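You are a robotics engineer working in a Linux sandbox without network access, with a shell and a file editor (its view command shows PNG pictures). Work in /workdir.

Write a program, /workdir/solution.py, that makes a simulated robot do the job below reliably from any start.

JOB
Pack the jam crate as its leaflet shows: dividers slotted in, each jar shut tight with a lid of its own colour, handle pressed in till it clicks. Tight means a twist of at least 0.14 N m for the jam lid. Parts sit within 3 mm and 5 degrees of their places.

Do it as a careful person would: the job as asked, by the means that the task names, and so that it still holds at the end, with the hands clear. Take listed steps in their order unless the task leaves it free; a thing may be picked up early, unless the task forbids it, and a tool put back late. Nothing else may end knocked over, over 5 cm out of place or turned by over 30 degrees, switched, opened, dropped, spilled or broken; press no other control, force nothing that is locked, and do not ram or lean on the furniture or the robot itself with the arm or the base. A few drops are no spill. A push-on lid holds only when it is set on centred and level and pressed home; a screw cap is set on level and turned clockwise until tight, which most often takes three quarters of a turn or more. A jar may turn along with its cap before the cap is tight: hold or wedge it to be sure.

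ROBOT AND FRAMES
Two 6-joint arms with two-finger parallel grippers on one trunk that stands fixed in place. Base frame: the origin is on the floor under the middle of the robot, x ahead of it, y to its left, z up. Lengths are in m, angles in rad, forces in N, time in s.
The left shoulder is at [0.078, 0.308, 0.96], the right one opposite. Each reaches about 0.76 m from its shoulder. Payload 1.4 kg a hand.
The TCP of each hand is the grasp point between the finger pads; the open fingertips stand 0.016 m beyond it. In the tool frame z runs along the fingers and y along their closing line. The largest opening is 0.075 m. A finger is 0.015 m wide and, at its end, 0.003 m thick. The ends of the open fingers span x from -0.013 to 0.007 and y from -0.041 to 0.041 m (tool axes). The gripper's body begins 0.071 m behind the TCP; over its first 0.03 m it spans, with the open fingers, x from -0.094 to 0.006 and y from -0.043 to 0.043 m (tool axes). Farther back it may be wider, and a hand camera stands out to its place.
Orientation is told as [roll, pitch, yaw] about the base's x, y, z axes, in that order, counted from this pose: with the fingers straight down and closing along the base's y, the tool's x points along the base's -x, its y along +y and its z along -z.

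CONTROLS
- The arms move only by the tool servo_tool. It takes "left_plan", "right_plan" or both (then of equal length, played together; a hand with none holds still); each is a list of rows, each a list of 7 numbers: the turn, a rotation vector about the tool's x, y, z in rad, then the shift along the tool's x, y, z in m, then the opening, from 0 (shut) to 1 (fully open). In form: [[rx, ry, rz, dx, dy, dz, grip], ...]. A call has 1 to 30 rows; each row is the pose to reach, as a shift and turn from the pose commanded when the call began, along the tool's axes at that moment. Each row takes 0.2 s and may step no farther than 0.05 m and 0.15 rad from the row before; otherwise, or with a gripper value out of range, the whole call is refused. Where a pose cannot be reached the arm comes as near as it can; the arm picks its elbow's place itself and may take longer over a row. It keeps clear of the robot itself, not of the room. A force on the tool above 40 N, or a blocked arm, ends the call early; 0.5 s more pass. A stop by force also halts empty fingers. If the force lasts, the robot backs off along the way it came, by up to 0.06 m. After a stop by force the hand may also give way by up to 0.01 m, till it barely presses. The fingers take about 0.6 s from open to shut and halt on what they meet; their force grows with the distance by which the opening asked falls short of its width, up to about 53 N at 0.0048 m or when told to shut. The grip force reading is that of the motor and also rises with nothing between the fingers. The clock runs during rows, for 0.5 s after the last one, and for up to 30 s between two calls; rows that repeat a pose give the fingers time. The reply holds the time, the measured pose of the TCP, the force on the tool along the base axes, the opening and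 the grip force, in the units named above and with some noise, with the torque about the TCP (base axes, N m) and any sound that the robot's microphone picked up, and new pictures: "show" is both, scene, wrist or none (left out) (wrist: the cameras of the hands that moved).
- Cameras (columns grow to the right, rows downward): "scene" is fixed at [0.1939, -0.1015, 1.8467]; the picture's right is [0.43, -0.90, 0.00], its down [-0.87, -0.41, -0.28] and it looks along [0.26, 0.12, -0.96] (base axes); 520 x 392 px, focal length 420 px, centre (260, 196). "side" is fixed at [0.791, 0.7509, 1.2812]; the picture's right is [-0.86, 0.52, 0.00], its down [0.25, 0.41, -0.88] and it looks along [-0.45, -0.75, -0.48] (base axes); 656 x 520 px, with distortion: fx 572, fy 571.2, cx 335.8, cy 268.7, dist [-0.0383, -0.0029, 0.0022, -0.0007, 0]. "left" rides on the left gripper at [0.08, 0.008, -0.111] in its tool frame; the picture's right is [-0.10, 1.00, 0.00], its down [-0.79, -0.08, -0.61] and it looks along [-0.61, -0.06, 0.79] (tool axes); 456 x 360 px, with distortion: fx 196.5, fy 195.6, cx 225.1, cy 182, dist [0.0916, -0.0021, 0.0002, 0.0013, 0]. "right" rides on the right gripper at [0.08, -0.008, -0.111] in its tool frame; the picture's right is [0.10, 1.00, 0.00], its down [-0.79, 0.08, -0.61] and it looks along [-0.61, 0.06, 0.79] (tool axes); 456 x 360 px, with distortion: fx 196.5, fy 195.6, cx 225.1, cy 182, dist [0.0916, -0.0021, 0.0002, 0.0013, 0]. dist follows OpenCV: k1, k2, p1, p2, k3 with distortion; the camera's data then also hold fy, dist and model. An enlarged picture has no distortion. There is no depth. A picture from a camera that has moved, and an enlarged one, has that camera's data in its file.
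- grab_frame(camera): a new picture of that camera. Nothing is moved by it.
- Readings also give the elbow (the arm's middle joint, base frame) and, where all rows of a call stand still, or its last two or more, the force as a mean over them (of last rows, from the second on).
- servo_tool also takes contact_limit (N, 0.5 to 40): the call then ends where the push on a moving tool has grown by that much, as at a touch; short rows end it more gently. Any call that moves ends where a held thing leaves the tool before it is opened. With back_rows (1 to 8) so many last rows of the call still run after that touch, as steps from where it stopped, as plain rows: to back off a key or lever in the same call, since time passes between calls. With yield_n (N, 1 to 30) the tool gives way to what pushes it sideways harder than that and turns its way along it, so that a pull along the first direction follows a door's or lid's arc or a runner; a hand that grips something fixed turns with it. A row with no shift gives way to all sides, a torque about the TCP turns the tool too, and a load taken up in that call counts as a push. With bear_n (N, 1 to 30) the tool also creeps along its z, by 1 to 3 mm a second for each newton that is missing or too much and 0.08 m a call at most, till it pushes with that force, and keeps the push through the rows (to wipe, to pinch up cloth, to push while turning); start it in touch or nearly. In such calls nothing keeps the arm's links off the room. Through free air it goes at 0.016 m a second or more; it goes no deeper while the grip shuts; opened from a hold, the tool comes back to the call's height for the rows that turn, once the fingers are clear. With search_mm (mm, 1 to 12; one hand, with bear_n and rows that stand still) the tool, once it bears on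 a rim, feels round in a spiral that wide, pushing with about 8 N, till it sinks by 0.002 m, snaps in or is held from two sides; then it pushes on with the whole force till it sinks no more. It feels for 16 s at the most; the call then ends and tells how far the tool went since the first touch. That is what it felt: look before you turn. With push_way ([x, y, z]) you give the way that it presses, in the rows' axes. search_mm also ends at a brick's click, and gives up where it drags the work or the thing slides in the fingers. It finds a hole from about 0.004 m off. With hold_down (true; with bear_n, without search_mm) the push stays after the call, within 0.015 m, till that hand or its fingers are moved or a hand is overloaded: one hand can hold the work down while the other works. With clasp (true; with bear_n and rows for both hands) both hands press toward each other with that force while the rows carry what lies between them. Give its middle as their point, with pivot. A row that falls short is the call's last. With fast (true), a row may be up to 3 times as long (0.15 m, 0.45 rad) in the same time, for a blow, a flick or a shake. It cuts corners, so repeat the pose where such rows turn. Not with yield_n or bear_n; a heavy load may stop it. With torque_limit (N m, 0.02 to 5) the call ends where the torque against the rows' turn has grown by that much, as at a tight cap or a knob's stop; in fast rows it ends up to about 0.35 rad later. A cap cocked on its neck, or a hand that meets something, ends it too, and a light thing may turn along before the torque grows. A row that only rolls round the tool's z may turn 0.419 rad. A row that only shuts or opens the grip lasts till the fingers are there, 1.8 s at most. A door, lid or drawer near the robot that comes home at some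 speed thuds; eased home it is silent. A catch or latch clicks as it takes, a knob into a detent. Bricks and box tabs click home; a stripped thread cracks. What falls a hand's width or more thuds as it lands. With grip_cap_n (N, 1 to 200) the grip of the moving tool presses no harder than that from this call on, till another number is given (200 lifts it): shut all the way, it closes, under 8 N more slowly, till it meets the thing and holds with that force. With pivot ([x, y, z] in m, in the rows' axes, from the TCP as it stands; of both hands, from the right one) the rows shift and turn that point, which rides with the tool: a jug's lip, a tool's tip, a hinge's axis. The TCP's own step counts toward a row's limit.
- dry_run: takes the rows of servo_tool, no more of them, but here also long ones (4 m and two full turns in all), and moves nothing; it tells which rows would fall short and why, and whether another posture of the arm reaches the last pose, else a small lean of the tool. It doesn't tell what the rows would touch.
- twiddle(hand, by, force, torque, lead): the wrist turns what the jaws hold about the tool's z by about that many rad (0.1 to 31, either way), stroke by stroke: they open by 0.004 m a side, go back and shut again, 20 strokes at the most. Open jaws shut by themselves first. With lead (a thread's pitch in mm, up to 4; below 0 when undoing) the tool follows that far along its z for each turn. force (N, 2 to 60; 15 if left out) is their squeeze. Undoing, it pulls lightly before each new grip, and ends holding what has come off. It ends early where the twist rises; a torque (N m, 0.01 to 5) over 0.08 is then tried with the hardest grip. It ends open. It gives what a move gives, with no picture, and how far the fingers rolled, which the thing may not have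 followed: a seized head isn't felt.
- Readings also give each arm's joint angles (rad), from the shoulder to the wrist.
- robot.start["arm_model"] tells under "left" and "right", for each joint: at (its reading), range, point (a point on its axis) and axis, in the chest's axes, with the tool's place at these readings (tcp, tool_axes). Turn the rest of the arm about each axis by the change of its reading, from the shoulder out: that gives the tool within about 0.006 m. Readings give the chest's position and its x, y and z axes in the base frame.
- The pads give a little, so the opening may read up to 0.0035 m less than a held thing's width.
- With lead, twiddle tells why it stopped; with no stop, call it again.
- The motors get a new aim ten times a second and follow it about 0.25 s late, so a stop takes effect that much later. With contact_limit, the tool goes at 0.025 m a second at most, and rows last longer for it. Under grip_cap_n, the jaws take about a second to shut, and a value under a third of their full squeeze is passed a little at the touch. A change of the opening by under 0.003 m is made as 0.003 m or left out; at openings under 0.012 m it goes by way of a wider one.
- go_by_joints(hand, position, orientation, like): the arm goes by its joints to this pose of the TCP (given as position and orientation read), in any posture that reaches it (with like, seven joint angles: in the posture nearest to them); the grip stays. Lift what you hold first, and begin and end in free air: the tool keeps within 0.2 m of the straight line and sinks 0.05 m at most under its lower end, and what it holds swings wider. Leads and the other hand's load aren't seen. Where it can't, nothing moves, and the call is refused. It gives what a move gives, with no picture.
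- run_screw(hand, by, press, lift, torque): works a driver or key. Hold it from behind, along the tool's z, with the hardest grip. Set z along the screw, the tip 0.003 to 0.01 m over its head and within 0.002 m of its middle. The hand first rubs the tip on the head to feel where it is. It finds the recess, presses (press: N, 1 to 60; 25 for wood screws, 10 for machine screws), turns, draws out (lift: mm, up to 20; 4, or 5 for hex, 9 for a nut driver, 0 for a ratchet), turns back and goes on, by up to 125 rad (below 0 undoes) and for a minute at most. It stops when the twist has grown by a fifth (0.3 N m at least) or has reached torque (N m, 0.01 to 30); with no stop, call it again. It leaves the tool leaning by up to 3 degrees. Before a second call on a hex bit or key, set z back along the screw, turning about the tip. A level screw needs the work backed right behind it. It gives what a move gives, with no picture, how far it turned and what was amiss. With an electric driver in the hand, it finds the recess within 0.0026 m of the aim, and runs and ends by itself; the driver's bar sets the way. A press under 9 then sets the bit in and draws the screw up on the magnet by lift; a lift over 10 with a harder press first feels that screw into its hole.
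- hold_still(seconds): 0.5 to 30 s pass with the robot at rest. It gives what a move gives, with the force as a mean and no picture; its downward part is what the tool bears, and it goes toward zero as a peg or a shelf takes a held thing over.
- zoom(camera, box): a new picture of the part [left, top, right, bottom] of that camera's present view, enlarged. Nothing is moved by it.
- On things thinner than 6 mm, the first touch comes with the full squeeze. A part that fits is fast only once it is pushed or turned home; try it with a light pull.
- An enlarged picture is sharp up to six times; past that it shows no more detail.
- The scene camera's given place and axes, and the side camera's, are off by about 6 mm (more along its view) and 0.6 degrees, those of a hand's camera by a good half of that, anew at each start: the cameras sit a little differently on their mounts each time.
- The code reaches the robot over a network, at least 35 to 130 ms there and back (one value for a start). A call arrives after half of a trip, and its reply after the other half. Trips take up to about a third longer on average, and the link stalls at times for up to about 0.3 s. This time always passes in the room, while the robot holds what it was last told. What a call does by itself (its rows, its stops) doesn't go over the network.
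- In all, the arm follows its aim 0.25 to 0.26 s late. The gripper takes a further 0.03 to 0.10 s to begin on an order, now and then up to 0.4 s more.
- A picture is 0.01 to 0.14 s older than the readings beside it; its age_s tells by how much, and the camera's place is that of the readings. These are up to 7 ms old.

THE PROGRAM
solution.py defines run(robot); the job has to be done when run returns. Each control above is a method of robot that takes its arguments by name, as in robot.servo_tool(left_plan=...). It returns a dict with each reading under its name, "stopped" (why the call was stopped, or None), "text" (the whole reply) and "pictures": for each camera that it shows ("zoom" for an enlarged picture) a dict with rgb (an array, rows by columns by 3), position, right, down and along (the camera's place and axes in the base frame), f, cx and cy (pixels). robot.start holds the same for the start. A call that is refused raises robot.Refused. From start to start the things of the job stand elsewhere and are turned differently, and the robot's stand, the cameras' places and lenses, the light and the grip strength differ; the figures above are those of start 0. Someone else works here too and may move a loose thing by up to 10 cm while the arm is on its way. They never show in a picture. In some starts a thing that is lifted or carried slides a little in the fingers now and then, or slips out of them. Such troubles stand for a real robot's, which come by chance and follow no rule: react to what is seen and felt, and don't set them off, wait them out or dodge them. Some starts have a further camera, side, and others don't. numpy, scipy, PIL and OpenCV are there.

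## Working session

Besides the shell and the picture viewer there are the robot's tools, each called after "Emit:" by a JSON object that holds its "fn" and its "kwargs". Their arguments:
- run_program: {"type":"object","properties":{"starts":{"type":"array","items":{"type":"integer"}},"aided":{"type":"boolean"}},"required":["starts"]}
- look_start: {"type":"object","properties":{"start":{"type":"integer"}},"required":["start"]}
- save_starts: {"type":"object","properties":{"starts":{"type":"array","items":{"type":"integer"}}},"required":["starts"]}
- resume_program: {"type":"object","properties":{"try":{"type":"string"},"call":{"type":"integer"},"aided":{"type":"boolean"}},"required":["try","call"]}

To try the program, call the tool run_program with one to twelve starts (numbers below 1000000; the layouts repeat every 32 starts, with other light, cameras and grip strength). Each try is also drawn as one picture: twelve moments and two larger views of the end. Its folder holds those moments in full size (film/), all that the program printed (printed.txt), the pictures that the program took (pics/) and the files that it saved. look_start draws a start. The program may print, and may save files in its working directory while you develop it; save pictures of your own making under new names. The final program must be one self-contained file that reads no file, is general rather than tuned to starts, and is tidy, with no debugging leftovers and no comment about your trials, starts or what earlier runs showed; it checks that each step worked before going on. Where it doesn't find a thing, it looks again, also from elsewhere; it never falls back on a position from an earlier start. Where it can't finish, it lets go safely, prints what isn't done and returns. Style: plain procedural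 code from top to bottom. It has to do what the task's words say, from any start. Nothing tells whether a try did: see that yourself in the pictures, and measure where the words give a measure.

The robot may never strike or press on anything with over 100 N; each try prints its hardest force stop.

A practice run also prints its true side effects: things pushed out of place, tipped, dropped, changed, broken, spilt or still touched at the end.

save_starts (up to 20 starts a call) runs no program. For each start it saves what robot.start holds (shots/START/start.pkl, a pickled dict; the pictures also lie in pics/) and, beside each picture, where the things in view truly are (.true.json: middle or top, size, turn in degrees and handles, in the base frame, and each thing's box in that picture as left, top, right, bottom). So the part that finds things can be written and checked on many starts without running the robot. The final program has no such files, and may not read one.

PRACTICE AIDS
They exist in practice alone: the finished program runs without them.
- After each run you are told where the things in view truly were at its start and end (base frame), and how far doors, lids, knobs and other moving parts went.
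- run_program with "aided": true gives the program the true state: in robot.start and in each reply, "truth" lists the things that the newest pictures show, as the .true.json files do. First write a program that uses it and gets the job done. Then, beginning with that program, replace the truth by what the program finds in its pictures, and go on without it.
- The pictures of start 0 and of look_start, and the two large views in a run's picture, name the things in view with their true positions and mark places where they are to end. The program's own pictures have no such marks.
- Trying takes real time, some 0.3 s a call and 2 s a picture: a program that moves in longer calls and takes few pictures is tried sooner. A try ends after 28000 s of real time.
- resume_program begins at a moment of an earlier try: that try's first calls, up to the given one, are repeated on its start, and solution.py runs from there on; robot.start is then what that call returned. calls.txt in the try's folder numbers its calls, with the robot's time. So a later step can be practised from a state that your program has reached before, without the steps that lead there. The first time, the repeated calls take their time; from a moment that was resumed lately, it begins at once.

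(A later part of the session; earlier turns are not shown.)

```bash
cd /workdir && cat src/g_look.py
```

```text
# ---------------------------------------------------------------- looking

LEAST_FIT = {"crate": 0.42, "lid": 0.25, "tipped": 0.42}
TINTS = {"red": (65, 0), "orange": (55, 42), "purple": (10, -15)}
JAR_SPIN = 12 * DEG
GRID = 3 * MM
SPOTS = np.stack(np.meshgrid(np.arange(0.18, 0.76, GRID), np.arange(-0.58, 0.44, GRID), [TABLE_Z], indexing="ij"), -1)[:, :, 0]


def arm_balls(hand, camera):
    """Balls (x, y, z, radius) in a camera's frame that cover a hand's body and its forearm."""
    tool = place(hand, camera)
    elbow = carry(inverse(read_tool(readings, hand)), np.array(readings[hand + "_elbow"]))
    balls = np.r_[HAND_BALLS, np.insert(np.linspace(FOREARM_END, elbow, 10), 3, 45 * MM, axis=1)]
    return np.c_[carry(tool, balls[:, :3]), balls[:, 3]]


def take_view(robot, camera, points=SPOTS[::20, ::20].reshape(-1, 3)):
    """An enlarged picture around points of the base frame, or None where they are out of sight."""
    frame = frames[camera + " camera"]
    lens = frame["lens"]
    size = np.array(lens["rgb"].shape[1::-1], float)
    seen = carry(inverse(place(camera + " camera")), points)
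    flat = (seen[:, :2] / np.maximum(seen[:, 2:], 0.02)).clip(-2, 2)
    flat *= 1 + lens.get("dist", [0])[0] * (flat ** 2).sum(1, keepdims=True)
    pixels = (flat * lens["f"] + (lens["cx"], lens["cy"])).clip(0, size)
    if np.ptp(pixels, axis=0).min() < 1:
        return None
    half = size / 2 * np.clip(1.1 * (np.ptp(pixels, axis=0) / size).max(), 1 / 6, 1)
    middle = np.clip((pixels.min(0) + pixels.max(0)) / 2, half, size - half)
    box = np.r_[middle - half, middle + half].round()
    picture = robot.zoom(camera=camera, box=[int(side) for side in box])["pictures"]["zoom"]
    if camera in HANDS:
        note_tool(camera, camera_pose(picture) @ inverse(frame["mount"]))
    arms = np.zeros((0, 4)) if camera in HANDS else np.concatenate([arm_balls(hand, camera + " camera") for hand in HANDS])
    return {"camera": camera + " camera", "image": cv2.GaussianBlur(np.asarray(picture["rgb"], np.float32), (0, 0), 0.7),
            "f": picture["f"], "centre": np.array([picture["cx"], picture["cy"]]) - 0.5, "arms": arms}


def model_of(name):
    if name in HANDS:
        return assemble(finger_solids(readings[name + "_grip_width"]))
    return models[name]


def view_of(robot, camera, name, margin=4 * MM):
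    """An enlarged picture of where a thing may be."""
    effect = relative(name, camera + " camera")[1]
    margin += 2.5 * np.sqrt(np.diag(effect @ covariance @ effect.T)[3:].max())
    points = carry(place(name), model_of(name)["point"])
    return take_view(robot, camera, np.concatenate([points + margin * way for way in np.r_[np.eye(3), -np.eye(3)]]))


def fit_view(view, name, least):
    """Fits a thing to a picture and, from the quality least on, takes the fit in. Returns its quality."""
    model = model_of(name)
    middle, size = model["point"].mean(0), model["point"].std(0).max() * 1.5
    for last in (False, True):
        placed, effect = relative(name, view["camera"])
        sight = middle - inverse(placed)[:3, 3]
        blur = max(0.15 * MM, 0.5 * np.linalg.norm(sight) / view["f"])
        bias = np.diag(np.repeat([blur / size, blur], 3) ** 2)
        bias[3:, 3:] += np.outer(sight, sight) * (0.7 * blur / size) ** 2
        bias = adjoint(shift(*middle)) @ bias @ adjoint(shift(*middle)).T
        prior = 2 * effect @ covariance @ effect.T + 4 * bias
        others = [(model_of(other), place(other, view["camera"])) for other in [*models, *HANDS] if other != name]
        twist, information, quality = fit_model(view, model, placed, prior, others)
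        if quality < least:
            return quality
        final = last or np.linalg.norm(twist[3:]) + size * np.linalg.norm(twist[:3]) < 4 * MM
        damping = np.linalg.inv(np.eye(6) + information @ bias)
        correct(effect, damping @ information, damping @ (information + np.linalg.inv(prior)) @ twist, final)
        if final:
            return quality


def recognise(view, name, slip=None):
    """Whether a picture shows a thing where it should be or, if that fits clearly better, moved by about slip."""
    if view is None:
        return False
    least = LEAST_FIT.get(kind_of(name), 0.33)
    if slip is not None:
        surely_there = name in JARS and frames[name]["parent"] in HANDS
        better = max(least if surely_there else least + 0.1, fit_view(view, name, np.inf) + 0.08)
        before = covariance.copy()
        loosen(name, slip)
        covariance[frames[name]["slot"], frames[name]["slot"]][2, 2] += JAR_SPIN ** 2 * (name in JARS)
        if fit_view(view, name, better) >= better:
            say("SLIPPED", name)  #DEV
            return True
        covariance[:] = before
    return fit_view(view, name, least) >= least


def measure(robot, camera, name, slip=None):
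    """Looks at a thing. Returns whether it is there."""
    return recognise(view_of(robot, camera, name, 4 * MM if slip is None else 8 * MM), name, slip)


def colours_at(view, points):
    """The picture's colours at rows of points of the base frame; grey where they are out of the picture."""
    places = project(view, carry(inverse(place(view["camera"])), points))
    shown = ((places > 0) & (places < view["image"].shape[1::-1])).all(-1, keepdims=True)
    return np.where(shown, sample(view["image"], places), 128.0)


def ring_colours(view, where, radii, heights):
    """The picture's colours along level rings (mm) round the axis of a pose."""
    rings = [np.insert(circle(radius), 2, height, axis=1) for radius in radii for height in heights]
    return colours_at(view, carry(where, np.array(rings) * MM))


def tint_seen(view, where, kind):
    """Red less green and green less blue of a lid or the jam in a jar, by its most vivid places: glare pales the rest."""
    colours = ring_colours(view, where, range(4, 17, 3), (2, 8, 14) if kind == "lid" else (30, 44, 58))
    vivid = np.ptp(colours, axis=2)
    return -np.diff(np.median(colours[vivid >= np.percentile(vivid, 70)], axis=0))


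def tint_error(tint, name):
    return ((tint - TINTS[colour_of(name)]) ** 2).sum()


def sort_by_colour(names):
    """Shares out the names of like things on the table anew, so that their tints suit them best as a whole."""
    errors = [[tint_error(notes["tints"][old], new) - (old == new) for new in names] for old in names]
    renamed = {names[old]: names[new] for old, new in zip(*linear_sum_assignment(errors))}
    for table in (frames, notes["tints"], notes["labels"]):
        table.update({new: table[old] for old, new in renamed.items() if old in table})


def is_checked(view, where):
    """Whether the checked pattern of a lid's top shows at this pose."""
    logs = np.log(ring_colours(view, where, (6, 8, 10), [LID_HEIGHT / MM]) + 15)
    pattern = np.median(np.abs(np.roll(logs, 3, 1) - 2 * logs + np.roll(logs, -3, 1)).max(2))
    say("pattern %.2f" % pattern)  #DEV
    return pattern > 0.12


def read_labels(view, name):
    """Tells a jar's labelled sides by their print and turns its frame's y toward them. Returns whether it had to."""
    across, high = np.meshgrid(np.arange(-17, 18), np.arange(15, 35))
    face = np.stack([across, np.full(across.shape, -25), high], -1) * MM
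    for quarter in range(4):
        side = place(name) @ upright((0, 0, 0), quarter * np.pi / 2)
        facing = -unit(carry(inverse(side), place(view["camera"])[:3, 3]) - face.mean((0, 1)))[1]
        green = np.log(colours_at(view, carry(side, face))[..., 1] + 15)
        detail = np.abs(green[:, 6:] - 2 * green[:, 3:-3] + green[:, :-6]).mean()
        notes["labels"][name] += (-1) ** quarter * np.clip((detail - 0.085) / 0.03, -1, 1) * np.clip((facing - 0.03) / 0.07, 0, 1)
    say("labels", name, "%.2f" % notes["labels"][name])  #DEV
    if notes["labels"][name] >= 0:
        return False
    quarter_turn, slot = upright((0, 0, 0), np.pi / 2), frames[name]["slot"]
    notes["labels"][name] *= -1
    frames[name]["pose"] = frames[name]["pose"] @ quarter_turn
    covariance[slot] = adjoint(quarter_turn).T @ covariance[slot]
    covariance[:, slot] = covariance[:, slot] @ adjoint(quarter_turn)
    return True


# ---------------------------------------------------------------- maps of the table, and finding things on it

def mat_map(view):
    """For each spot of the table's grid, how much it looks like bare mat (0 to 1)."""
    logs = np.log(cv2.blur(colours_at(view, SPOTS), (2, 2)) + 5)
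    blueness = logs[..., 1:] - logs[..., :1]
    bluish = (blueness > (0.05, 0.2)).all(-1)
    usual = np.median(blueness[bluish], axis=0) if bluish.any() else 1.0
    return (2.5 * (blueness / usual).min(-1) - 0.7).clip(0, 1).astype(np.float32)


def find_mat(view):
    """The mat's lowest and highest x and y."""
    pieces, stats = cv2.connectedComponentsWithStats((mat_map(view) > 0.7).astype(np.uint8))[1:3]
    mat = pieces == 1 + stats[1:, cv2.CC_STAT_AREA].argmax()
    rows, columns = (np.flatnonzero(mat.sum(axis) > least)[[0, -1]] for axis, least in ((1, 60), (0, 12)))
    return SPOTS[rows, columns, :2]


def on_mat(points, margin):
    low, high = notes["mat"]
    return ((points[..., :2] > low + margin) & (points[..., :2] < high - margin)).all(-1)


def bare_map(view):
    """Like mat_map; off the mat, a spot is bare where it looks like the rest of its row."""
    logs = np.log(cv2.blur(colours_at(view, SPOTS), (2, 2)) + 5)
    tint = logs - 0.8 * logs.mean(-1, keepdims=True)
    plain = (1.5 - np.linalg.norm(tint - median_filter(tint, (1, 61, 1)), axis=2) / 0.08).clip(0, 1)
    return np.maximum(mat_map(view), plain * ~on_mat(SPOTS, 8 * MM)).astype(np.float32)


def silhouette(solids, where, eye):
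    """The spots of the table's grid that solids hide from an eye."""
    mask = np.zeros(SPOTS.shape[:2], np.uint8)
    for part in solids:
        rays = carry(where, part["corners"]) - eye
        cells = (eye + rays * (TABLE_Z - eye[2]) / np.minimum(rays[:, 2:], -0.01) - SPOTS[0, 0])[:, 1::-1] / GRID
        cv2.fillConvexPoly(mask, cv2.convexHull((8 * cells).round().astype(np.int32)), 1, shift=3)
    return mask


def disc(cells):
    return cv2.getStructuringElement(cv2.MORPH_ELLIPSE, (2 * cells + 1, 2 * cells + 1))


def distance_to(mask):
    return GRID * cv2.distanceTransform((mask == 0).astype(np.uint8), cv2.DIST_L2, 5).clip(0, 1000)


def map_value(grid, points):
    """What a map of the table holds under points of the base frame."""
    cells = ((points[..., :2] - SPOTS[0, 0, :2]) / GRID).round().astype(int).clip(0, np.array(grid.shape) - 1)
    return grid[cells[..., 0], cells[..., 1]]


def map_strangers(view):
    """Notes where the mat lies, and how far each spot is from anything on it that is not a known part."""
    notes["mat"], eye = find_mat(view), place(view["camera"])[:3, 3]
    known = np.any([silhouette(models[name]["solids"], place(name), eye) for name in models] + [SPOTS[..., 2] < 0], axis=0)
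    strange = (mat_map(view) < 0.15) & on_mat(SPOTS, 12 * MM) & (distance_to(known) > 12 * MM)
    notes["room"] = distance_to(cv2.morphologyEx(strange.astype(np.uint8), cv2.MORPH_OPEN, np.ones((2, 2))))


def undisturbed(robot):
    """Whether no bare mat shows where a thing should stand."""
    bare, eye = mat_map(take_view(robot, "scene")) > 0.8, place("scene camera")[:3, 3]
    cores = [cv2.erode(silhouette(models[name]["solids"], place(name), eye), np.ones((5, 5))) > 0 for name in on_table()]
    say("bare", {n: round(float(bare[c].mean()), 2) for n, c in zip(on_table(), cores) if bare[c].mean() > 0.03})  #DEV
    return all(bare[core].sum() <= 0.2 * core.sum() for core in cores)


def search(view, solids, rests):
    """Poses on the table, best first, at which the solids' outline matches what covers the table."""
    bare, eye = bare_map(view), place(view["camera"])[:3, 3]
    middle = np.array(bare.shape) // 2
    scores = np.zeros((len(rests), *bare.shape), np.float32)
    for rows, columns in itertools.product(*(np.array_split(np.arange(n), 1 + n // 70) for n in bare.shape)):
        tile = np.ix_(rows, columns)
        for score, rest in zip(scores, rests):
            inside = silhouette(solids, shift(*SPOTS[tuple(middle)]) @ rest, eye + SPOTS[tuple(middle)] - SPOTS[tile].mean((0, 1)))
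            border = cv2.dilate(inside, disc(4)) - cv2.dilate(inside, disc(1))
            left, top, width, height = cv2.boundingRect(np.r_[np.argwhere(border), [middle]][:, ::-1].astype(np.int32))
            kernel = (border / max(1, border.sum()) - inside / max(1, inside.sum()))[top:top + height, left:left + width]
            score[tile] = cv2.filter2D(bare, -1, kernel, anchor=(int(middle[1] - left), int(middle[0] - top)),
                                       borderType=cv2.BORDER_CONSTANT)[tile]
    best = scores.max(0) * on_mat(SPOTS, -25 * MM)
    peaks = np.argwhere((best == cv2.dilate(best, np.ones((13, 13)))) & (best > 0.3))
    return [shift(*SPOTS[row, column]) @ rests[scores[:, row, column].argmax()]
            for row, column in sorted(peaks, key=lambda peak: -best[tuple(peak)])]


def build_model(name):
    """The rack's model includes the parts that still stand in it, the crate's the dividers that are home."""
    inside = {"rack": {part: RACK_PLACES[part] for part in notes["racked"]}, "crate": notes["slotted"]}.get(name, {})
    return assemble(solids_of(name) + [piece for part, where in inside.items() for piece in moved(solids_of(part), where)])


def rests_of(kind):
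    """The poses in which a kind of part is looked for."""
    yaws = {"crate": range(0, 180, 5), "rack": range(-40, 41, 5), "jar": range(0, 90, 15),
            "tipped": range(0, 360, 15), "lid": [0]}[kind]
    return [upright((0, 0, 0), yaw * DEG) for yaw in yaws]


def occupied(point):
    """Whether a point of the table lies under a thing that is known."""
    return any(depth_outside(part, carry(inverse(place(name)), point[None] + 3 * MM * UP))[0] < 5 * MM
               for name in on_table() for part in models[name]["solids"])


def suppose(view, name, where):
    """Enters a thing at a rough pose on the table. Returns how well the view agrees."""
    models[name] = build_model(name)
    set_frame(name, view["camera"], inverse(place(view["camera"])) @ where, np.zeros(6))
    lay_down(name, None, where, spread(0.1, {"jar": 15, "tipped": 12, "lid": 0}.get(kind_of(name), 4), 5, 0.1))
    return fit_view(view, name, np.inf)


def identify(robot, camera, where, names):
    """Takes a close look at a likely pose, and enters the one of these like things that it shows."""
    kind = kind_of(names[0])
    corners = carry(where, build_model(names[0])["corners"])
    view = take_view(robot, camera, np.r_[corners + 10 * MM, corners - 10 * MM])
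    if view is None or kind == "lid" and not is_checked(view, where):
        return
    name, reversed_pose = names[0], where @ upright((0, 0, 0), np.pi)
    if kind in ("jar", "lid"):
        tint = tint_seen(view, where, kind)
        name = min(names, key=lambda name: tint_error(tint, name))
        notes["tints"][name] = tint
        say("tint", name, tint)  #DEV
    if kind == "crate" and where[:3, 0] @ notes["purple_end"] < 0:
        where = reversed_pose
    if kind == "tipped" and suppose(view, name, reversed_pose) > suppose(view, name, where):
        where = reversed_pose
    suppose(view, name, where)
    if len(visible_edges(view, models[name], place(name, view["camera"]), [])[0]) < 50 or not recognise(view, name):
        del models[name]
    elif kind == "jar":
        notes["labels"][name] = 0.0
        read_labels(view, name)


def missing():
    """The things to search for; a jar that was known and is gone may have tipped over."""
    names = [name for name in ("crate", "rack", *JARS, *LIDS)
             if name not in models and name not in notes["done"] and TIPPED.get(name) not in models]
    return names + [TIPPED[name] for name in names if name in notes["labels"]]


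def find_in_view(robot, view):
    """Looks over as much of the table as a view shows for the things that are missing."""
    camera = kind_of(view["camera"])
    for kind in ("crate", "rack", "jar", "lid", "tipped"):
        wanted = [name for name in missing() if kind_of(name) == kind]
        if not wanted:
            continue
        solids, tries = build_model(wanted[0])["solids"], len(wanted) + 12
        for part in riding_on(wanted[0]):
            solids += moved(models[part]["solids"], frames[part]["pose"])
        before = place(view["camera"])
        for where in search(view, solids, rests_of(kind)):
            where[:2, 3] = carry(place(view["camera"]) @ inverse(before), where[:3, 3])[:2]
            if wanted and tries and not occupied(where[:3, 3]):
                identify(robot, camera, where, wanted)
                wanted, tries = [name for name in wanted if name not in models], tries - 1
        standing = [name for name in on_table() if kind_of(name) == kind]
        if kind in ("jar", "lid") and standing:
            sort_by_colour(standing)
```

```bash
cd /workdir && cat src/h_move.py src/i_plan.py
```

```text
# ---------------------------------------------------------------- moving

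FULL_OPENING = 75 * MM
PARKED = {"left": np.array([0.9, 0.1, 0.2, -0.4, 0.0, -0.2]), "right": np.array([-1.05, 0.15, 0.15, -0.4, 0.0, 0.15])}
JOINT_MARGIN = np.array([0.1, 0.1, 0.42, 0.04, 0.1, 0.12])
FINGER_STATIONS = [(z, np.interp(z, (-55, -12, 16), (25.4, 7.7, 3.1)), np.interp(z, (-55, 16), (-94, -7.3)))
                   for z in (16, 12, 8, 4, 0, -5, -10, -15, -20, -26, -33, -40, -47, -55)]  # z, thickness, x of the back
STIFFNESS = np.array([72, 68, 70, 17, 10, 10])
STRANGER_HEIGHT, AMPLE = 60 * MM, 15 * MM
BODY_FRONT, BODY_TOP = 0.2, 0.88
LEAFLET_START, LEAFLET_LEAN = 0.32, 0.4  # along the mat's far edge from its right end; set-back per height


def joints_for(hand, tools):
    """The joint readings at which a hand truly takes these poses."""
    over_foot = inverse(frames[hand + " foot"]["pose"]) @ tools @ inverse(frames[hand]["pose"])
    return arm_joints(over_foot) - frames[hand + " joints"]["offsets"]


def tools_at(hand, joints):
    return frames[hand + " foot"]["pose"] @ arm_pose(joints + frames[hand + " joints"]["offsets"]) @ frames[hand]["pose"]


def slack(hand, tools):
    """By how many rad the tightest joint keeps its margin at these poses; below zero they are out of reach."""
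    joints = joints_for(hand, tools)
    room = [np.minimum(angles - JOINT_LOW, JOINT_HIGH - angles) for angles in (joints, joints + frames[hand + " joints"]["offsets"])]
    return (np.minimum(room[0], room[1] + (0, 0, 0, 1, 0, 1)) - JOINT_MARGIN).min(-1)


def hand_balls(opening, load=None):
    """Balls (x, y, z, radius) that make up a hand, with the points of what it carries."""
    fingers = [(x, side * (opening / MM / 2 + y), z, 0) for z, thick, back in FINGER_STATIONS for side in (1, -1)
               for x, y in ((5.5, 0), (5.5, thick), (back / 2, (thick + 3) / 2), (back, 3), (back, 0))]
    carried = np.zeros((0, 3)) if load is None else load[::1 + len(load) // 150]
    return np.r_[np.array(fingers) * MM, HAND_BALLS, np.insert(carried, 3, 0, axis=1)]


def present_balls(hand):
    loads = [carry(place(name, hand), models[name]["point"]) for name in riding_on(hand)]
    return hand_balls(readings[hand + "_grip_width"], np.concatenate(loads) if loads else None)


def obstacles(*skip):
    """The models and poses of all things but these."""
    return [(models[name], place(name)) for name in models if name not in skip]


def clearance(tools, balls, things):
    """For each tool pose, the gap (up to AMPLE) to the robot's body, things, strangers on the mat and the leaflets."""
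    points, radii = carry(tools, balls[:, :3]).reshape(-1, 3), np.tile(balls[:, 3], len(tools))
    x, y, z = points.T.copy()
    gaps = np.minimum(np.maximum(x - BODY_FRONT, z - BODY_TOP) - radii, AMPLE)
    if "room" in notes:
        behind = np.maximum(notes["mat"][1, 0] + LEAFLET_LEAN * (z - TABLE_Z) - x, notes["mat"][0, 1] + LEAFLET_START - y)
        strangers = np.maximum(map_value(notes["room"], points) - GRID, z - TABLE_Z - STRANGER_HEIGHT)
        gaps = np.minimum(gaps, np.minimum(behind, strangers) - radii)
    for model, where in things:
        corners = carry(where, model["corners"])
        middle, half = (corners.max(0) + corners.min(0)) / 2, np.ptp(corners, axis=0) / 2 + AMPLE
        near = np.flatnonzero(z - radii < middle[2] + half[2])
        near = near[np.maximum(np.abs(x[near] - middle[0]) - half[0], np.abs(y[near] - middle[1]) - half[1]) < radii[near]]
        local = carry(inverse(where), points[near])
        for part in model["solids"] if len(near) else ():
            if np.ptp(part["corners"][:, 2]) > 0.5 * MM:
                gaps[near] = np.minimum(gaps[near], depth_outside(part, local) - radii[near])
    return gaps.reshape(len(tools), -1).min(1)


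def play(robot, hand, path):
    """Steers through joint readings, row by row, from where the arm stands. Returns why it stopped, if it did."""
    start, tools = arm_pose(frames[hand + " joints"]["read"]), arm_pose(np.array(path))
    for first in range(0, len(tools), 30):
        steps = to_twist(inverse(start) @ tools[first:first + 30])
        rows = np.insert(steps, 6, min(1.0, notes[hand + " opening"] / FULL_OPENING), axis=1)
        stopped = note(robot.servo_tool(**{hand + "_plan": rows.tolist()}))["stopped"]
        if stopped:
            return stopped
        start = start @ from_twist(steps[-1])
    return None


def set_opening(robot, hand, opening):
    """Moves the fingers and returns how far apart they end."""
    notes[hand + " opening"] = opening
    play(robot, hand, [frames[hand + " joints"]["read"]])
    return readings[hand + "_grip_width"]


def line(start, goal, step):
    """Poses from start (left out) to goal, no more than a row apart."""
    twist = to_twist(inverse(start) @ goal)
    count = 1 + int(max(np.linalg.norm(twist[3:]) / step, np.linalg.norm(twist[:3]) / 0.1))
    return start @ from_twist(np.linspace(0, 1, count + 1)[1:, None] * twist)


def glide(robot, hand, goal, step=15 * MM):
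    """Moves the tool straight to a pose, taking up the backlash of joints that turn back."""
    arm, path = frames[hand + " joints"], joints_for(hand, line(place(hand), goal, step))
    return play(robot, hand, path + np.clip(3 * (path - arm["read"]), arm["trail"] - BACKLASH, arm["trail"] + BACKLASH))


def push_down(robot, hand, force):
    """Adds so many N to the downward push of a hand that bears on something, by the stiffness of its joints."""
    joints = frames[hand + " joints"]["read"]
    tool, jacobian = arm_jacobian(joints)
    return play(robot, hand, [joints + jacobian[3:].T @ tool[2, :3] * -force * share / STIFFNESS
                              for share in np.linspace(0, 1, 2 + int(abs(force) / 4))[1:]])


def misfit(hand, goal, points):
    """The largest level and upright distances of points on the tool from where a tool pose would have them."""
    error = carry(goal, points) - carry(place(hand), points)
    return np.linalg.norm(error[:, :2], axis=1).max(), np.abs(error[:, 2]).max()


def settle(robot, hand, goal, points, level=0.7 * MM, height=2.5 * MM, tries=10):
    """Nudges the sticking joints till points on the tool are where the pose goal() would have them.

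    Returns whether they are near there; it stops short where the hand is blocked.
    """
    lag = np.zeros(3)
    for attempt in range(tries):
        off, high = misfit(hand, goal(), points)
        if off < level * (1 + attempt / tries) and high < height or np.linalg.norm(lag) > 20 * MM:
            break
        aim = place(hand) @ from_twist(to_twist(inverse(place(hand)) @ goal()) * (1.0 if attempt == 0 else 0.7))
        glide(robot, hand, aim)
        lag += (aim - place(hand))[:3, 3]
    return max(misfit(hand, goal(), points)) < 4 * MM


def rise(robot, hand, height):
    """Lifts the tool straight up; where it was pressing down, the first of the way only eases that push."""
    top = place(hand)[2, 3] + height
    for _ in range(3):
        if place(hand)[2, 3] < top - 4 * MM:
            glide(robot, hand, shift(z=top - place(hand)[2, 3]) @ place(hand), 8 * MM)


def way_up(hand, joints, top):
    """Joint readings that lift the tool to a height: straight up while the arm reaches, then from the shoulder."""
    tool = tools_at(hand, joints)
    tools = pose(position=np.arange(0, max(top - tool[2, 3], MM), 8 * MM)[:, None] * UP) @ tool
    tools = tools[:max(1, np.cumprod(slack(hand, tools) > -0.1).sum())]
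    straight = joints_for(hand, tools)
    swings = np.arange(0.02, min(0.9, (top - tools[-1, 2, 3]) / 0.42), 0.02)[:, None] * (0, -1, 0, 1, 0, 0)
    return np.r_[straight, np.minimum(straight[-1] + swings, np.maximum(straight[-1], JOINT_HIGH - JOINT_MARGIN))]


def route(hand, goal):
    """The lowest clear way to these joint readings: up, across and down again. Near its ends it may be tight."""
    start, balls, things = frames[hand + " joints"]["read"], present_balls(hand), obstacles(*riding_on(hand))
    ends = tools_at(hand, np.array([start, goal]))
    end_gaps, best = clearance(ends, balls, things), (-6 * MM, None)
    lowest = TABLE_Z + (50 if riding_on(hand) else 75) * MM
    for top in ends[:, 2, 3].min() + np.arange(0, 0.32, 0.015):
        up, down = way_up(hand, start, top), way_up(hand, goal, top)[::-1]
        across = np.linspace(up[-1], down[0], 2 + int(np.abs(down[0] - up[-1]).max() / 0.02))
        points = carry(tools_at(hand, across), balls[:, :3])
        if np.linalg.norm(points[0] - points[-1], axis=1).max() > 40 * MM and (points[..., 2] - balls[:, 3]).min() < lowest:
            continue
        path = np.r_[up, across[1:-1], down]
        tools = tools_at(hand, path)
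        aside = np.linalg.norm(tools[:, None, :2, 3] - ends[:, :2, 3], axis=2)
        spare = (clearance(tools, balls, things) - np.minimum((end_gaps + 0.3 * aside - 3 * MM).min(1), 14 * MM)).min()
        if spare > 0:
            return path
        best = max(best, (spare, path), key=lambda option: option[0])
    return best[1]


def travel(robot, hand, goal):
    """Takes the arm to these joint readings along a clear way. Returns whether it got there."""
    if goal is not PARKED[hand]:
        park(robot, HANDS[hand == "left"])
    path = route(hand, goal)
    if path is None:
        say("no route")  #DEV
        return False
    tools = arm_pose(path)
    steps = to_twist(np.linalg.inv(tools[:-1]) @ tools[1:])
    pace = 22 * MM if riding_on(hand) else 35 * MM
    gone = np.r_[0, np.cumsum(np.maximum(np.linalg.norm(steps[:, 3:], axis=1) / pace, np.linalg.norm(steps[:, :3], axis=1) / 0.125))]
    count = 3 + int(gone[-1])
    marks = np.interp(np.arange(1, count + 2), [0, 2, count - 2, count] if count > 4 else [0, count],
                      [0, 1, gone[-1] - 1, gone[-1]] if count > 4 else [0, gone[-1]])
    return play(robot, hand, np.transpose([np.interp(marks, gone, angles) for angles in path.T])) is None


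def park(robot, hand):
    if np.abs(frames[hand + " joints"]["read"] - PARKED[hand]).max() > 0.1:
        travel(robot, hand, PARKED[hand])


def hover_over(robot, hand, point, height, swing=0.0):
    """Takes a hand to where its camera looks down at a point of the table. Returns whether it got there."""
    toward = unit((point - ARM_FOOT[hand][:3, 3]) * (1, 1, 0))
    tools = np.array([tool_pose(point + height * UP - back * toward, np.arctan2(toward[1], toward[0]) + swing, pitch * DEG)
                      for back in (0.05, 0.1, 0.15, 0.2) for pitch in range(0, 31, 5)])
    reachable = tools[slack(hand, tools) > 0]
    return len(reachable) > 0 and travel(robot, hand, joints_for(hand, reachable[0]))
# ---------------------------------------------------------------- choosing a hand and a grasp
# A task names a part, the thing it is to go onto (None: the table), its possible poses there and, as entry,
# how high over them it first meets that thing; after its way in it is guided. A plan adds a hand, a grasp and their cost.

TIP_CORNERS = np.array([(5.1, 0, 16), (-7.3, 0, 16)]) * MM
PITCHES = np.arange(0, 51, 5) * DEG
HEADINGS = np.arange(0, 360, 7.5) * DEG
WIDTHS = {"short": 4 * MM, "long": 4 * MM, "jar": 34 * MM, "lid": 39.7 * MM, "handle": 13.8 * MM, "crate": 7 * MM,
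          "tipped": 50 * MM}
LIFTS = {"short": 50 * MM, "long": 50 * MM, "jar": 50 * MM, "lid": 35 * MM, "handle": 35 * MM, "crate": 25 * MM,
         "tipped": 50 * MM}
RADII = {"jar": 32 * MM, "lid": 20 * MM, "handle": 100 * MM}
STROKE_STEPS = 10


def pinch(x, y, lowest, yaw, pitch, roll):
    """The tool pose whose pads lie over a point, with the fingertips reaching down to the height lowest."""
    tool = pose(turn([roll, 0, 0])) @ tool_pose((0, 0, 0), yaw, pitch)
    pad = carry(tool, PAD)
    return shift(x - pad[0], y - pad[1], lowest - carry(tool, TIP_CORNERS)[:, 2].min()) @ tool


@functools.cache
def grasps_of(kind):
    """Tool poses in the frame of a part, each with a cost; the pitch changes fastest."""
    if kind == "tipped":
        grasps = [pinch(x * MM, 0, 14 * MM, yaw, pitch * DEG, 0) for x in (-8, 6) for yaw in (0, np.pi) for pitch in range(-50, 51, 10)]
        return np.array(grasps), np.zeros(len(grasps))
    if kind in ("jar", "lid"):
        ways = [(0, 0, 53.5 if kind == "jar" else 2.5, yaw, 0, 0) for yaw in HEADINGS]
    elif kind == "crate":
        ways = [(x, y, 22, yaw, 0, abs(x) / 57) for x in (-57, 0, 57) for y in (-59, 59) for yaw in (0, np.pi)]
        ways += [(x, y, 22, yaw, 0, 1) for x in (-87.1, 87.1) for y in (-35, 35) for yaw in (np.pi / 2, -np.pi / 2)]
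    elif kind == "long":
        ways = [(x, 0, lowest, yaw, roll, abs(x) / 20 + abs(roll) / 4 + lowest / 20) for x in (0, -12, 12, -45, 45)
                for lowest in (19, 23) for yaw in (0, np.pi) for roll in (0, -3, 3, -5, 5)]
    else:
        places, lowest = ((-13, 13), 15) if kind == "short" else ((0, -25, 25), BAR_Z / MM - 11)
        ways = [(x, 0, lowest, yaw, 0, abs(x) / 15) for x in places for yaw in (0, np.pi)]
    options = [(pinch(x * MM, y * MM, lowest * MM, yaw, pitch, roll * DEG), cost + ((pitch - 10 * DEG) / (12 * DEG)) ** 2)
               for x, y, lowest, yaw, roll, cost in ways for pitch in PITCHES]
    return tuple(np.array(column) for column in zip(*options))


def ratings(hand, kind, tools, things):
    """What each of these tool poses round a part costs in reach and clearance; infinite where it won't do."""
    room = np.minimum(slack(hand, tools), slack(hand, shift(z=LIFTS[kind]) @ tools))
    gaps, near, balls = np.full(len(tools), -np.inf), room > -0.1, hand_balls(WIDTHS[kind] + 14 * MM)
    if near.any():
        behind_tips = balls[balls[:, 2] < 0]
        over_table = (carry(tools[near], behind_tips[:, :3])[..., 2] - behind_tips[:, 3]).min(1) - TABLE_Z
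        gaps[near] = np.minimum(clearance(tools[near], balls, things), over_table) / MM
    costs = 12 * (0.2 - room).clip(0) + 150 * (-room).clip(0) + 0.5 * (7 - gaps).clip(0) + 6 * (1.5 - gaps).clip(0)
    return np.where(gaps > -2, costs, np.inf)


def taking(hand, name, more=()):
    """What each grasp of a part costs where the part is; those like one that has failed there cost more."""
    grasps, costs = grasps_of(kind_of(name))
    tools = place(name) @ grasps
    for failed in notes["failed"][hand]:
        costs = costs + 3 * np.exp(-((to_twist(inverse(failed) @ tools) / spread(12, 20, 15, 15)) ** 2).sum(1))
    return costs + ratings(hand, kind_of(name), tools, obstacles(name) + list(more))


def finishing(hand, task, grasps):
    """What each grasp (column) costs at each home (row); with a lid on a jar the hand must also turn a whole stroke."""
    name, base = task["name"], task["base"]
    tools = (place(base) @ task["homes"][:, None] @ grasps).reshape(-1, 4, 4)
    costs = ratings(hand, kind_of(name), tools, obstacles(name, base) if base in JARS else obstacles(name))
    costs = costs.reshape(-1, len(grasps)) + np.reshape(task["extras"], (-1, 1))
    if base in JARS:
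        costs = costs + 0.3 * joints_for(hand, tools)[:, 5].reshape(costs.shape) ** 2
        costs = np.max([np.roll(costs, step, 0) for step in range(STROKE_STEPS + 1)], axis=0)
    return costs


def begun(task):
    """Whether a task's part has been left in its place without sitting right."""
    return task["base"] is not None and frames[task["name"]]["parent"] == task["base"]


def onward(hand, task):
    """What each grasp costs at its best home; a loose lid can be turned any way, so only the pitch counts there."""
    grasps = grasps_of(kind_of(task["name"]))[0]
    if task["base"] in JARS:
        costs = finishing(hand, task, grasps[:len(PITCHES)])
        return costs.ravel() if begun(task) else np.tile(costs.min(0), len(HEADINGS))
    return finishing(hand, task, grasps).min(0)


def new_task(name, base, homes, entry=0.0, extras=0.0, way_in=5 * MM):
    return {"name": name, "base": base, "homes": np.array(homes), "entry": entry, "extras": extras, "way in": way_in}


def new_plan(task, hand, costs):
    return {"task": task, "hand": hand, "cost": costs.min(), "grasp": grasps_of(kind_of(task["name"]))[0][costs.argmin()]}


def cheapest(plans):
    return min((plan for plan in plans if plan and np.isfinite(plan["cost"])), key=lambda plan: plan["cost"], default=None)


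def plan_direct(task):
    return cheapest(new_plan(task, hand, taking(hand, task["name"]) + onward(hand, task)) for hand in HANDS)


# ---------------------------------------------------------------- making room and bringing things within reach

CELL_X, CELL_Y = {"red": -57 * MM, "orange": 0.0, "purple": 57 * MM}, 28.7 * MM
PACKED_CRATE = assemble([block((-91, 91), (-63, 63), (0, 40), PINE), block((-82, 82), (-54, 54), (40, 75), PINE)])


def ground_plan(name, *poses):
    """The spots of the table that a thing covers at these poses and between them."""
    corners = np.concatenate([carry(where, models[name]["corners"]) for where in poses])
    return silhouette([{"corners": corners}], np.eye(4), 1000 * UP)


def radial(hand, points):
    return np.linalg.norm(points[..., :2] - ARM_FOOT[hand][:2, 3], axis=-1)


def free_spots(name, crate_goal):
    """A few places with room for a part: within reach of both hands, or of one at least."""
    taken = [ground_plan(other, place(other)) for other in on_table() if other != name]
    taken += [notes["room"] == 0] + ([ground_plan("crate", place("crate"), crate_goal)] if "crate" in models else [])
    radius = RADII.get(kind_of(name), 42 * MM)
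    room = (distance_to(np.any(taken, axis=0)) - radius) / MM
    base = np.where((room > 10) & on_mat(SPOTS, radius + 12 * MM), ((30 - room) / 10).clip(0) ** 2, np.inf)
    base += 4 * np.linalg.norm(SPOTS[..., :2] - place(name)[:2, 3], axis=2)
    left, right = (((radial(hand, SPOTS) - 0.46) / 0.04).clip(0) ** 2 for hand in HANDS)
    spots = []
    for scores in (base + left + right, base + right, base + left):
        for _ in range(3):
            for spot in spots:
                scores[np.linalg.norm(SPOTS - spot, axis=2) < 30 * MM] = np.inf
            if np.isfinite(scores.min()):
                spots.append(SPOTS.reshape(-1, 3)[scores.argmin()])
    return spots


def plan_relay(name, crate_goal, task=None):
    """The best way to set a jar or lid down on a free spot, from which its task can go on."""
    kind = kind_of(name)
    grasps, costs = grasps_of(kind)
    takes = {hand: taking(hand, name) for hand in HANDS}
    later = {hand: costs + (onward(hand, task) if task else 2 * (hand == "left")) for hand in HANDS}
    things, plans = obstacles(name) + [(PACKED_CRATE, crate_goal)], []
    for spot in free_spots(name, crate_goal):
        there = {hand: ratings(hand, kind, shift(*spot) @ grasps, things) for hand in HANDS}
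        for index, yaw in enumerate(HEADINGS):
            turned = {hand: np.roll(there[hand], -index * len(PITCHES)) for hand in HANDS}
            rest = min((turned[hand] + later[hand]).min() for hand in HANDS) + 5 + 4 * notes["moved"].count(name)
            relay = new_task(name, None, [upright(spot, yaw)])
            plans += [new_plan(relay, hand, takes[hand] + turned[hand] + rest) for hand in HANDS]
    return cheapest(plans)


def plan_righting(name):
    """The best way to stand a tipped jar up (a slight lean rights itself), or first to lay it where a hand can."""
    grasps = grasps_of("tipped")[0]
    spots = [upright(spot, yaw) for spot in free_spots(name, place("crate")) for yaw in HEADINGS[::2]]
    if not spots:
        return None
    homes = [spot @ leaning(lean * DEG) @ inverse(LYING) for spot in spots for lean in (0, 10, 20)]
    standing, lying = new_task(name, None, homes, extras=(0, 1, 4) * len(spots)), new_task(name, None, spots)
    later = np.min([(finishing(hand, lying, grasps) + onward(hand, standing)).min(1) for hand in HANDS], axis=0)
    lying["extras"] = later + 5 + 4 * notes["moved"].count(name)
    return cheapest(map(plan_direct, (standing, lying)))


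def remoteness(where):
    """What it costs to work at the crate in this pose: the right hand brings the handle, either hand the rest."""
    cells = carry(where, np.array([(x, y, 0) for x in CELL_X.values() for y in (-CELL_Y, CELL_Y)]))
    farthest = np.minimum(radial("left", cells), radial("right", cells)).max()
    return ((np.array([radial("right", where[:3, 3]) - 0.48, farthest - 0.51]) / 0.02).clip(0) ** 2).sum()


def choose_crate_goal():
    """Where the crate had best stand, and the jars and lids that are in its way there."""
    now = place("crate")
    loose = [name for name in on_table() if name in JARS + LIDS]
    staying = [ground_plan(name, place(name)) for name in on_table() if name not in ["crate", *loose]]
    fixed = distance_to(np.any([notes["room"] == 0, *staying], axis=0))
    least = np.clip(fixed[ground_plan("crate", now) > 0].min() - GRID, GRID, 15 * MM)
    fixed[cv2.dilate(ground_plan("crate", now), disc(1)) > 0] = np.inf
    centres = np.array([place(name)[:3, 3] for name in loose]).reshape(-1, 3)
    needs = np.array([RADII[kind_of(name)] + 12 * MM for name in loose])
    needs = np.minimum(needs, map_value(distance_to(ground_plan("crate", now)), centres) - GRID)
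    best = remoteness(now) - 2.5 - 2 * notes["moved"].count("crate"), now, []
    for step in itertools.product(np.arange(-0.22, 0.001, 0.01), np.arange(-0.12, 0.061, 0.01)):
        goal = shift(*step) @ now
        cost = remoteness(goal) + 5 * np.linalg.norm(step)
        if cost < best[0] and (carry(goal, models["crate"]["corners"])[:, :2] > notes["mat"][0] + 15 * MM).all():
            swept = ground_plan("crate", now, goal)
            in_way = [name for name, near in zip(loose, map_value(distance_to(swept), centres) < needs) if near]
            if fixed[swept > 0].min() >= least and cost + 1.2 * len(in_way) < best[0]:
                best = cost + 1.2 * len(in_way), goal, in_way
    return best[1:]


def stranded(name):
    """Whether a jar or lid can be taken much better now than once the crate is full."""
    later = min(taking(hand, name, [(PACKED_CRATE, place("crate"))]).min() for hand in HANDS)
    return later > 6 and later > 3 + min(taking(hand, name).min() for hand in HANDS)


def plan_preparation():
    """While the crate holds no jar: draws it within easy reach, and fetches out what it would shut in."""
    goal, in_way = choose_crate_goal()
    if in_way:
        return cheapest(plan_relay(name, goal) for name in in_way)
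    if np.linalg.norm(goal - place("crate")) > MM:
        return plan_direct(new_task("crate", None, [goal]))
    return cheapest(plan_relay(name, goal) for name in on_table()
                    if name in JARS + LIDS and notes["moved"].count(name) < 2 and stranded(name))
```

```bash
cd /workdir && cat src/j_handle.py
```

```text
# ---------------------------------------------------------------- picking up and setting down

SPIRAL = np.array([(*circle(min(2 * step, 2.5 + step / 6), 8)[step % 8], -step / 12) for step in range(18)]) * MM
ASIDE = np.array([(0, 0), (0, 0), (0, 1.5), (0, -1.5), (1.5, 0), (-1.5, 0)]) * MM
NUDGE = spread(0.05, 3, 4, 0.05)
PINCH = np.array([2 * DEG, 0.4 * DEG, 1.5 * DEG, 0.5 * MM, 1.5 * MM, 0.3 * MM])
SLIDE = np.array([0.1 * DEG, 3 * DEG, 0.2 * DEG, 3 * MM, 0.1 * MM, 3 * MM])
LEAN = np.array([6 * DEG, 0.1 * DEG, 1 * DEG, 1 * MM, 1 * MM, 0.1 * MM])


def height_over(name, base, home):
    return place(name, base)[2, 3] - home[2, 3]


def holding_at(hand, name, base, home, height):
    """The tool pose that holds a part this high over its home in the frame of base."""
    return place(base) @ shift(z=height) @ home @ inverse(place(name, hand))


def holds_something(hand):
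    return readings[hand + "_grip_width"] > 1.5 * MM and notes[hand + " opening"] == 0


def still_held(robot, hand, name):
    """Looks how a part lies in the hand now. Returns whether it is still there."""
    loosen(name, 0.08 * SLIDE)
    if holds_something(hand) and not measure(robot, hand, name, SLIDE):
        measure(robot, hand, name, 3 * SLIDE)
    return holds_something(hand)


def note_pinch(hand, name):
    """Takes in that the middle plane of a pinched part, or its axis, lies midway between the pads."""
    placed, effect = relative(name, hand)
    kind, (x, _, z) = kind_of(name), carry(inverse(placed), PAD)
    if kind in ("short", "long"):
        points = np.array([(x + dx * MM, 0, z + dz * MM) for dx in (-30, 30) for dz in (-60, 60)])
    elif kind == "tipped":
        points = np.array([(x + dx * MM, 0, z + dz * MM) for dx in (-20, 20) for dz in (-5, 5)])
    elif kind == "handle":
        points = np.array([(x + dx * MM, 0, BAR_Z) for dx in (-12, 12)])
    else:
        points = np.array([(0, 0, z + dz * MM) for dz in (-12, 12)])
    rows = np.c_[np.cross(points, placed[1, :3]), np.tile(placed[1, :3], (len(points), 1))] / (0.3 * MM)
    correct(effect, rows.T @ rows, -rows.T @ carry(placed, points)[:, 1] / (0.3 * MM))


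def shut_on(robot, hand, name):
    """Shuts the fingers. Returns whether they met the part's width; from then on it rides with the hand."""
    kind = kind_of(name)
    width = set_opening(robot, hand, 0)
    say("width", width)  #DEV
    if not -2.5 * MM < width - WIDTHS[kind] < 1.5 * MM:
        set_opening(robot, hand, min(FULL_OPENING, max(width, WIDTHS[kind]) + 12 * MM))
        return False
    attach(name, hand)
    if kind != "crate":
        loosen(name, PINCH * ((0.3, 1, 1, 1, 1, 1) if kind == "handle" else 1))
        note_pinch(hand, name)
    return True


def grip(robot, hand, name, grasp):
    """Takes hold of a part with this grasp, looking at it on the way. Returns whether that worked."""
    kind = kind_of(name)
    openings = WIDTHS[kind] + np.array([18, 14, 11]) * MM
    gaps = [clearance((place(name) @ grasp)[None], hand_balls(opening), obstacles(name)) for opening in openings]
    notes[hand + " opening"] = openings[np.minimum(gaps, 3 * MM).round(3).argmax()]

    def over(height):
        return shift(z=height) @ place(name) @ grasp

    if not travel(robot, hand, joints_for(hand, over(LIFTS[kind] + 5 * MM))) or not undisturbed(robot):
        return False
    if root_of(name) != "crate":
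        measure(robot, "scene", "crate", NUDGE)
    if root_of(name) != name and not measure(robot, hand, root_of(name), NUDGE):
        return False
    view = view_of(robot, hand, name, 8 * MM)
    if not recognise(view, name, LEAN if root_of(name) == "rack" else NUDGE):
        return False
    if kind == "jar" and notes["labels"][name] < 0.6 and read_labels(view, name):
        return False
    if glide(robot, hand, over(22 * MM)) or not measure(robot, hand, name):
        return False
    if not settle(robot, hand, lambda: over(20 * MM), PAD[None], level=1.2 * MM, height=4 * MM):
        return False
    glide(robot, hand, over(0), 6 * MM)
    settle(robot, hand, lambda: over(0), PAD[None], level=1.0 * MM, height=1.3 * MM, tries=4)
    measure(robot, hand, name)
    say("before close", tw(inverse(over(0)) @ place(hand)))  #DEV
    near = settle(robot, hand, lambda: over(0), PAD[None], level=2 * MM, height=2 * MM, tries=2)
    return near and shut_on(robot, hand, name)


def line_up(robot, hand, name, base, home, entry):
    """Brings the held part to just above the height entry. Returns whether it is held and its goal is in sight."""
    corners = models[name]["corners"]
    feet = corners[corners[:, 2] < corners[:, 2].min() + MM]
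    if not (still_held(robot, hand, name) and measure(robot, hand, root_of(base), NUDGE)):
        return False
    if base in JARS:
        measure(robot, hand, base)
    glide(robot, hand, holding_at(hand, name, base, home, entry + 7 * MM), 8 * MM)
    for tries in (3, 10):
        measure(robot, hand, root_of(base))
        if not still_held(robot, hand, name):
            return False
        if name == "handle":
            measure(robot, "scene", base, NUDGE)
            measure(robot, "scene", name, SLIDE)
        settle(robot, hand, lambda: holding_at(hand, name, base, home, entry + 4 * MM), carry(place(name, hand), feet), tries=tries)
    say("settled", tw(inverse(home) @ place(name, base)))  #DEV
    return holds_something(hand)


def note_entry(name, base, home):
    """Takes in that a held part has found its way in, so that its foot is right over its home."""
    loosen(name, SLIDE)
    loosen(root_of(base), 0.3 * NUDGE)
    placed, effect = relative(name, base)
    rows = np.eye(6)[3:5] / (0.5 * MM)
    say("entered", tw(inverse(home) @ placed))  #DEV
    correct(effect, rows.T @ rows, rows.T @ to_twist(inverse(placed) @ home)[3:5] / (0.5 * MM))


def feel_round(robot, hand, name, base, home):
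    """Rubs a part that is blocked round in a widening spiral. Returns whether it has dropped in."""
    start = height_over(name, base, home)
    for step in np.diff(SPIRAL, axis=0):
        if glide(robot, hand, shift(*step) @ place(hand)):
            return False
        say("feel", tw(inverse(home) @ place(name, base)), readings[hand + "_wrist_force"])  #DEV
        if height_over(name, base, home) < start - 2.5 * MM:
            note_entry(name, base, home)
            return True
    return False


def lower(robot, hand, name, base, home, floor, feel=False):
    """Lowers the held part in short steps to the height floor over its home. Returns whether it got there."""
    lag = 0.0
    while height_over(name, base, home) > floor:
        height = height_over(name, base, home)
        if lag < 8 * MM:
            lag += 3 * MM
            if glide(robot, hand, holding_at(hand, name, base, home, height - 3 * MM)):
                return False
        elif not feel or not feel_round(robot, hand, name, base, home):
            return False
        lag -= height - height_over(name, base, home)
        say("lower", tw(inverse(home) @ place(name, base)), "lag %.1f" % (lag / MM), readings[hand + "_wrist_force"])  #DEV
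    return True


def bring(robot, hand, task):
    """Takes the held part to the home that suits its grasp best and starts it in. Returns that home, or None.

    A jar or lid that is blocked feels for its way in. Other parts would turn in the fingers, and are lifted for a new try.
    """
    name, base, entry = task["name"], task["base"], task["entry"]
    costs = finishing(hand, task, inverse(place(name, hand))[None])[:, 0]
    home = task["homes"][costs.argmin()]
    say("deliver", name, base, "%.1f" % costs.min())  #DEV
    if np.isinf(costs.min()) or not travel(robot, hand, joints_for(hand, holding_at(hand, name, base, home, entry + 20 * MM))):
        return None
    if base is None:
        return home if still_held(robot, hand, name) else None
    rounded = name in JARS + LIDS
    for aside in ASIDE[:2] if rounded else ASIDE:
        aim = home @ shift(*aside)
        if not line_up(robot, hand, name, base, aim, entry):
            return None
        if lower(robot, hand, name, base, aim, entry - task["way in"], feel=rounded):
            if aside.any():
                note_entry(name, base, home)
            return home
        rise(robot, hand, entry + 20 * MM - height_over(name, base, home))
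    return None


def let_go(robot, hand, name, base, home):
    """Opens the hand and backs off; the part is taken to stand in its home or, on the table, right under the hand."""
    set_opening(robot, hand, WIDTHS[kind_of(name)] + 12 * MM)
    if base is None:
        lay_down(name, None, upright((*place(name)[:2, 3], TABLE_Z), yaw_of(place(name))), spread(0.1, 1.5, 1.5, 0.1))
    else:
        set_frame(name, base, home, spread(0.3, 2, 1, 0.3) if name in JARS else spread(0.3, 0.3, 0.4, 0.4))
    loosen(hand, spread(0.2, 0.2, 0.7, 1))
    rise(robot, hand, 30 * MM)


def set_down(robot, hand, name, home):
    """Sets the held part on the table, eases the push and lets go. Returns whether it is seen standing there."""
    glide(robot, hand, holding_at(hand, name, None, home, 7 * MM), 8 * MM)
    lower(robot, hand, name, None, home, -12 * MM)
    if not holds_something(hand) or height_over(name, None, home) > 20 * MM:
        return False
    glide(robot, hand, shift(z=5 * MM) @ place(hand))
    let_go(robot, hand, name, None, home)
    notes["moved"].append(name)
    return measure(robot, hand, name, NUDGE)


def draw_crate(robot, hand, home):
    """Slides the gripped crate to another place, hardly lifting it."""
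    glide(robot, hand, shift(z=6 * MM) @ place(hand))
    glide(robot, hand, holding_at(hand, "crate", None, home, 4 * MM), 6 * MM)
    return set_down(robot, hand, "crate", upright((*place("crate")[:2, 3], TABLE_Z), yaw_of(home)))


# ---------------------------------------------------------------- the last stretch: sliding in, screwing on, pressing home

LID_SEAT = shift(z=56 * MM)
TIGHT_TWIST, LEAST_TURN, JAR_PLAY = 0.32, 120 * DEG, 6 * DEG


def slide_home(robot, hand, name, base, home):
    """Slides a part that has entered down to its seat. Returns whether it got there."""
    if base == "crate" and name not in JARS and not lower(robot, hand, name, base, home, 9 * MM, feel=True):
        return False
    glide(robot, hand, holding_at(hand, name, base, home, -5 * MM), 8 * MM)
    push = 2 if name in JARS else 6
    push_down(robot, hand, push)
    measure(robot, hand, base, NUDGE)
    say("down", tw(inverse(home) @ place(name, base)), readings[hand + "_wrist_force"])  #DEV
    seated = height_over(name, base, home) < 5.5 * MM
    push_down(robot, hand, -push)
    return seated


def press_home(robot, hand, name, base, home):
    """Presses the handle harder and harder till it clicks. Returns whether it did."""
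    lower(robot, hand, name, base, home, -4 * MM)
    push, clicked = 0, False
    while push < 40 and not clicked:
        if push_down(robot, hand, 2):
            return False
        push, clicked = push + 2, any(sound in readings["text"].partition("heard:")[2] for sound in ("snap", "click"))
        say("press", push, tw(inverse(home) @ place(name, base)), readings[hand + "_wrist_force"])  #DEV
    push_down(robot, hand, -push)
    return clicked


def swivel(robot, hand, name, angle, climb=0.0):
    """Turns the hand about the upright axis of a lid."""
    axis = place(name)[:3, 3]
    shares = np.linspace(0, 1, 2 + int(abs(angle) / 0.11))[1:]
    tools = [upright(axis + climb * min(1, 3 * share) * UP, angle * share) @ shift(*-axis) @ place(hand) for share in shares]
    return play(robot, hand, joints_for(hand, np.array(tools)))


def square_up(robot, hand, lid):
    """Turns a jar that is wound against the walls of its cell back, by its tight lid, to the middle of its play."""
    square = yaw_of(place(hand)) + JAR_PLAY
    for _ in range(5):
        if wrap(square - yaw_of(place(hand))) > 0.6 * DEG:
            swivel(robot, hand, lid, wrap(square - yaw_of(place(hand))))
    say("askew %.1f" % (wrap(yaw_of(place(hand)) - square) / DEG))  #DEV


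def screw_home(robot, hand, name, jar, home):
    """Turns a lid clockwise, stroke by stroke, till it is tight; the cell keeps the jar from turning with it."""
    grasp, twists = inverse(place(name, hand)), [0.1] * 3
    lower(robot, hand, name, jar, home, -6 * MM)
    for _ in range(10):
        turned, excess = 0.0, 0.0
        while turned < STROKE_STEPS * HEADINGS[1] - DEG and excess < TIGHT_TWIST:
            step = HEADINGS[1] / (1 if excess < 0.1 else 2)
            if swivel(robot, hand, name, -step, -0.06 * MM) or not holds_something(hand):
                return False
            twists.append(readings[hand + "_wrist_torque"][2])
            turned, excess = turned + step, twists[-1] - np.percentile(twists, 40)
            notes["turned"][name] += step
            say("turn %.0f" % (notes["turned"][name] / DEG), tw(place(name, jar))[3:], readings[hand + "_wrist_force"], "%.2f" % twists[-1])  #DEV
        if excess >= TIGHT_TWIST:
            square_up(robot, hand, name)
            loosen("crate", 0.5 * NUDGE)
            return notes["turned"][name] > LEAST_TURN
        set_opening(robot, hand, WIDTHS["lid"] + 10 * MM)
        set_frame(name, jar, shift(z=1.5 * MM) @ home, spread(0.5, 0, 0.3, 1))
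        swivel(robot, hand, name, wrap(yaw_of(place(name) @ grasp @ inverse(place(hand)))), 5 * MM)
        measure(robot, hand, name)
        settle(robot, hand, lambda: place(name) @ grasp, PAD[None], level=1 * MM, height=1.3 * MM, tries=5)
        if not shut_on(robot, hand, name):
            return False
        glide(robot, hand, shift(z=-5 * MM) @ place(hand))
    return False


def sits_right(robot, hand, name, base, home):
    """Looks at a part that has been let go, a divider from the side. Returns whether it is not seen out of its place."""
    if kind_of(name) in ("short", "long") and base == "crate":
        across = place(name)[:3, 1] * np.sign(place(name)[:3, 1] @ (ARM_FOOT[hand] - place(name))[:3, 3])
        if hover_over(robot, hand, place(name)[:3, 3] + (0.1 if kind_of(name) == "short" else 0.02) * across, 0.11):
            set_opening(robot, hand, FULL_OPENING)
    measure(robot, hand, root_of(base), NUDGE)
    measure(robot, hand, name, spread(3, 1, 1.5, 5))
    error = inverse(home) @ place(name, base)
    say("LEFT AT", name, tw(error))  #DEV
    return np.abs(to_twist(error)[:3]).max() < 4 * DEG and np.abs(error[:3, 3]).max() < 2.5 * MM


def seat(robot, hand, name, base, home):
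    """Takes a part that has entered all the way home and lets go. Returns whether it sits there."""
    if base is None:
        return set_down(robot, hand, name, home)
    finish = screw_home if base in JARS else press_home if (name, base) == ("handle", "crate") else slide_home
    finished = finish(robot, hand, name, base, home)
    let_go(robot, hand, name, base, home)
    return sits_right(robot, hand, name, base, home) and finished
```

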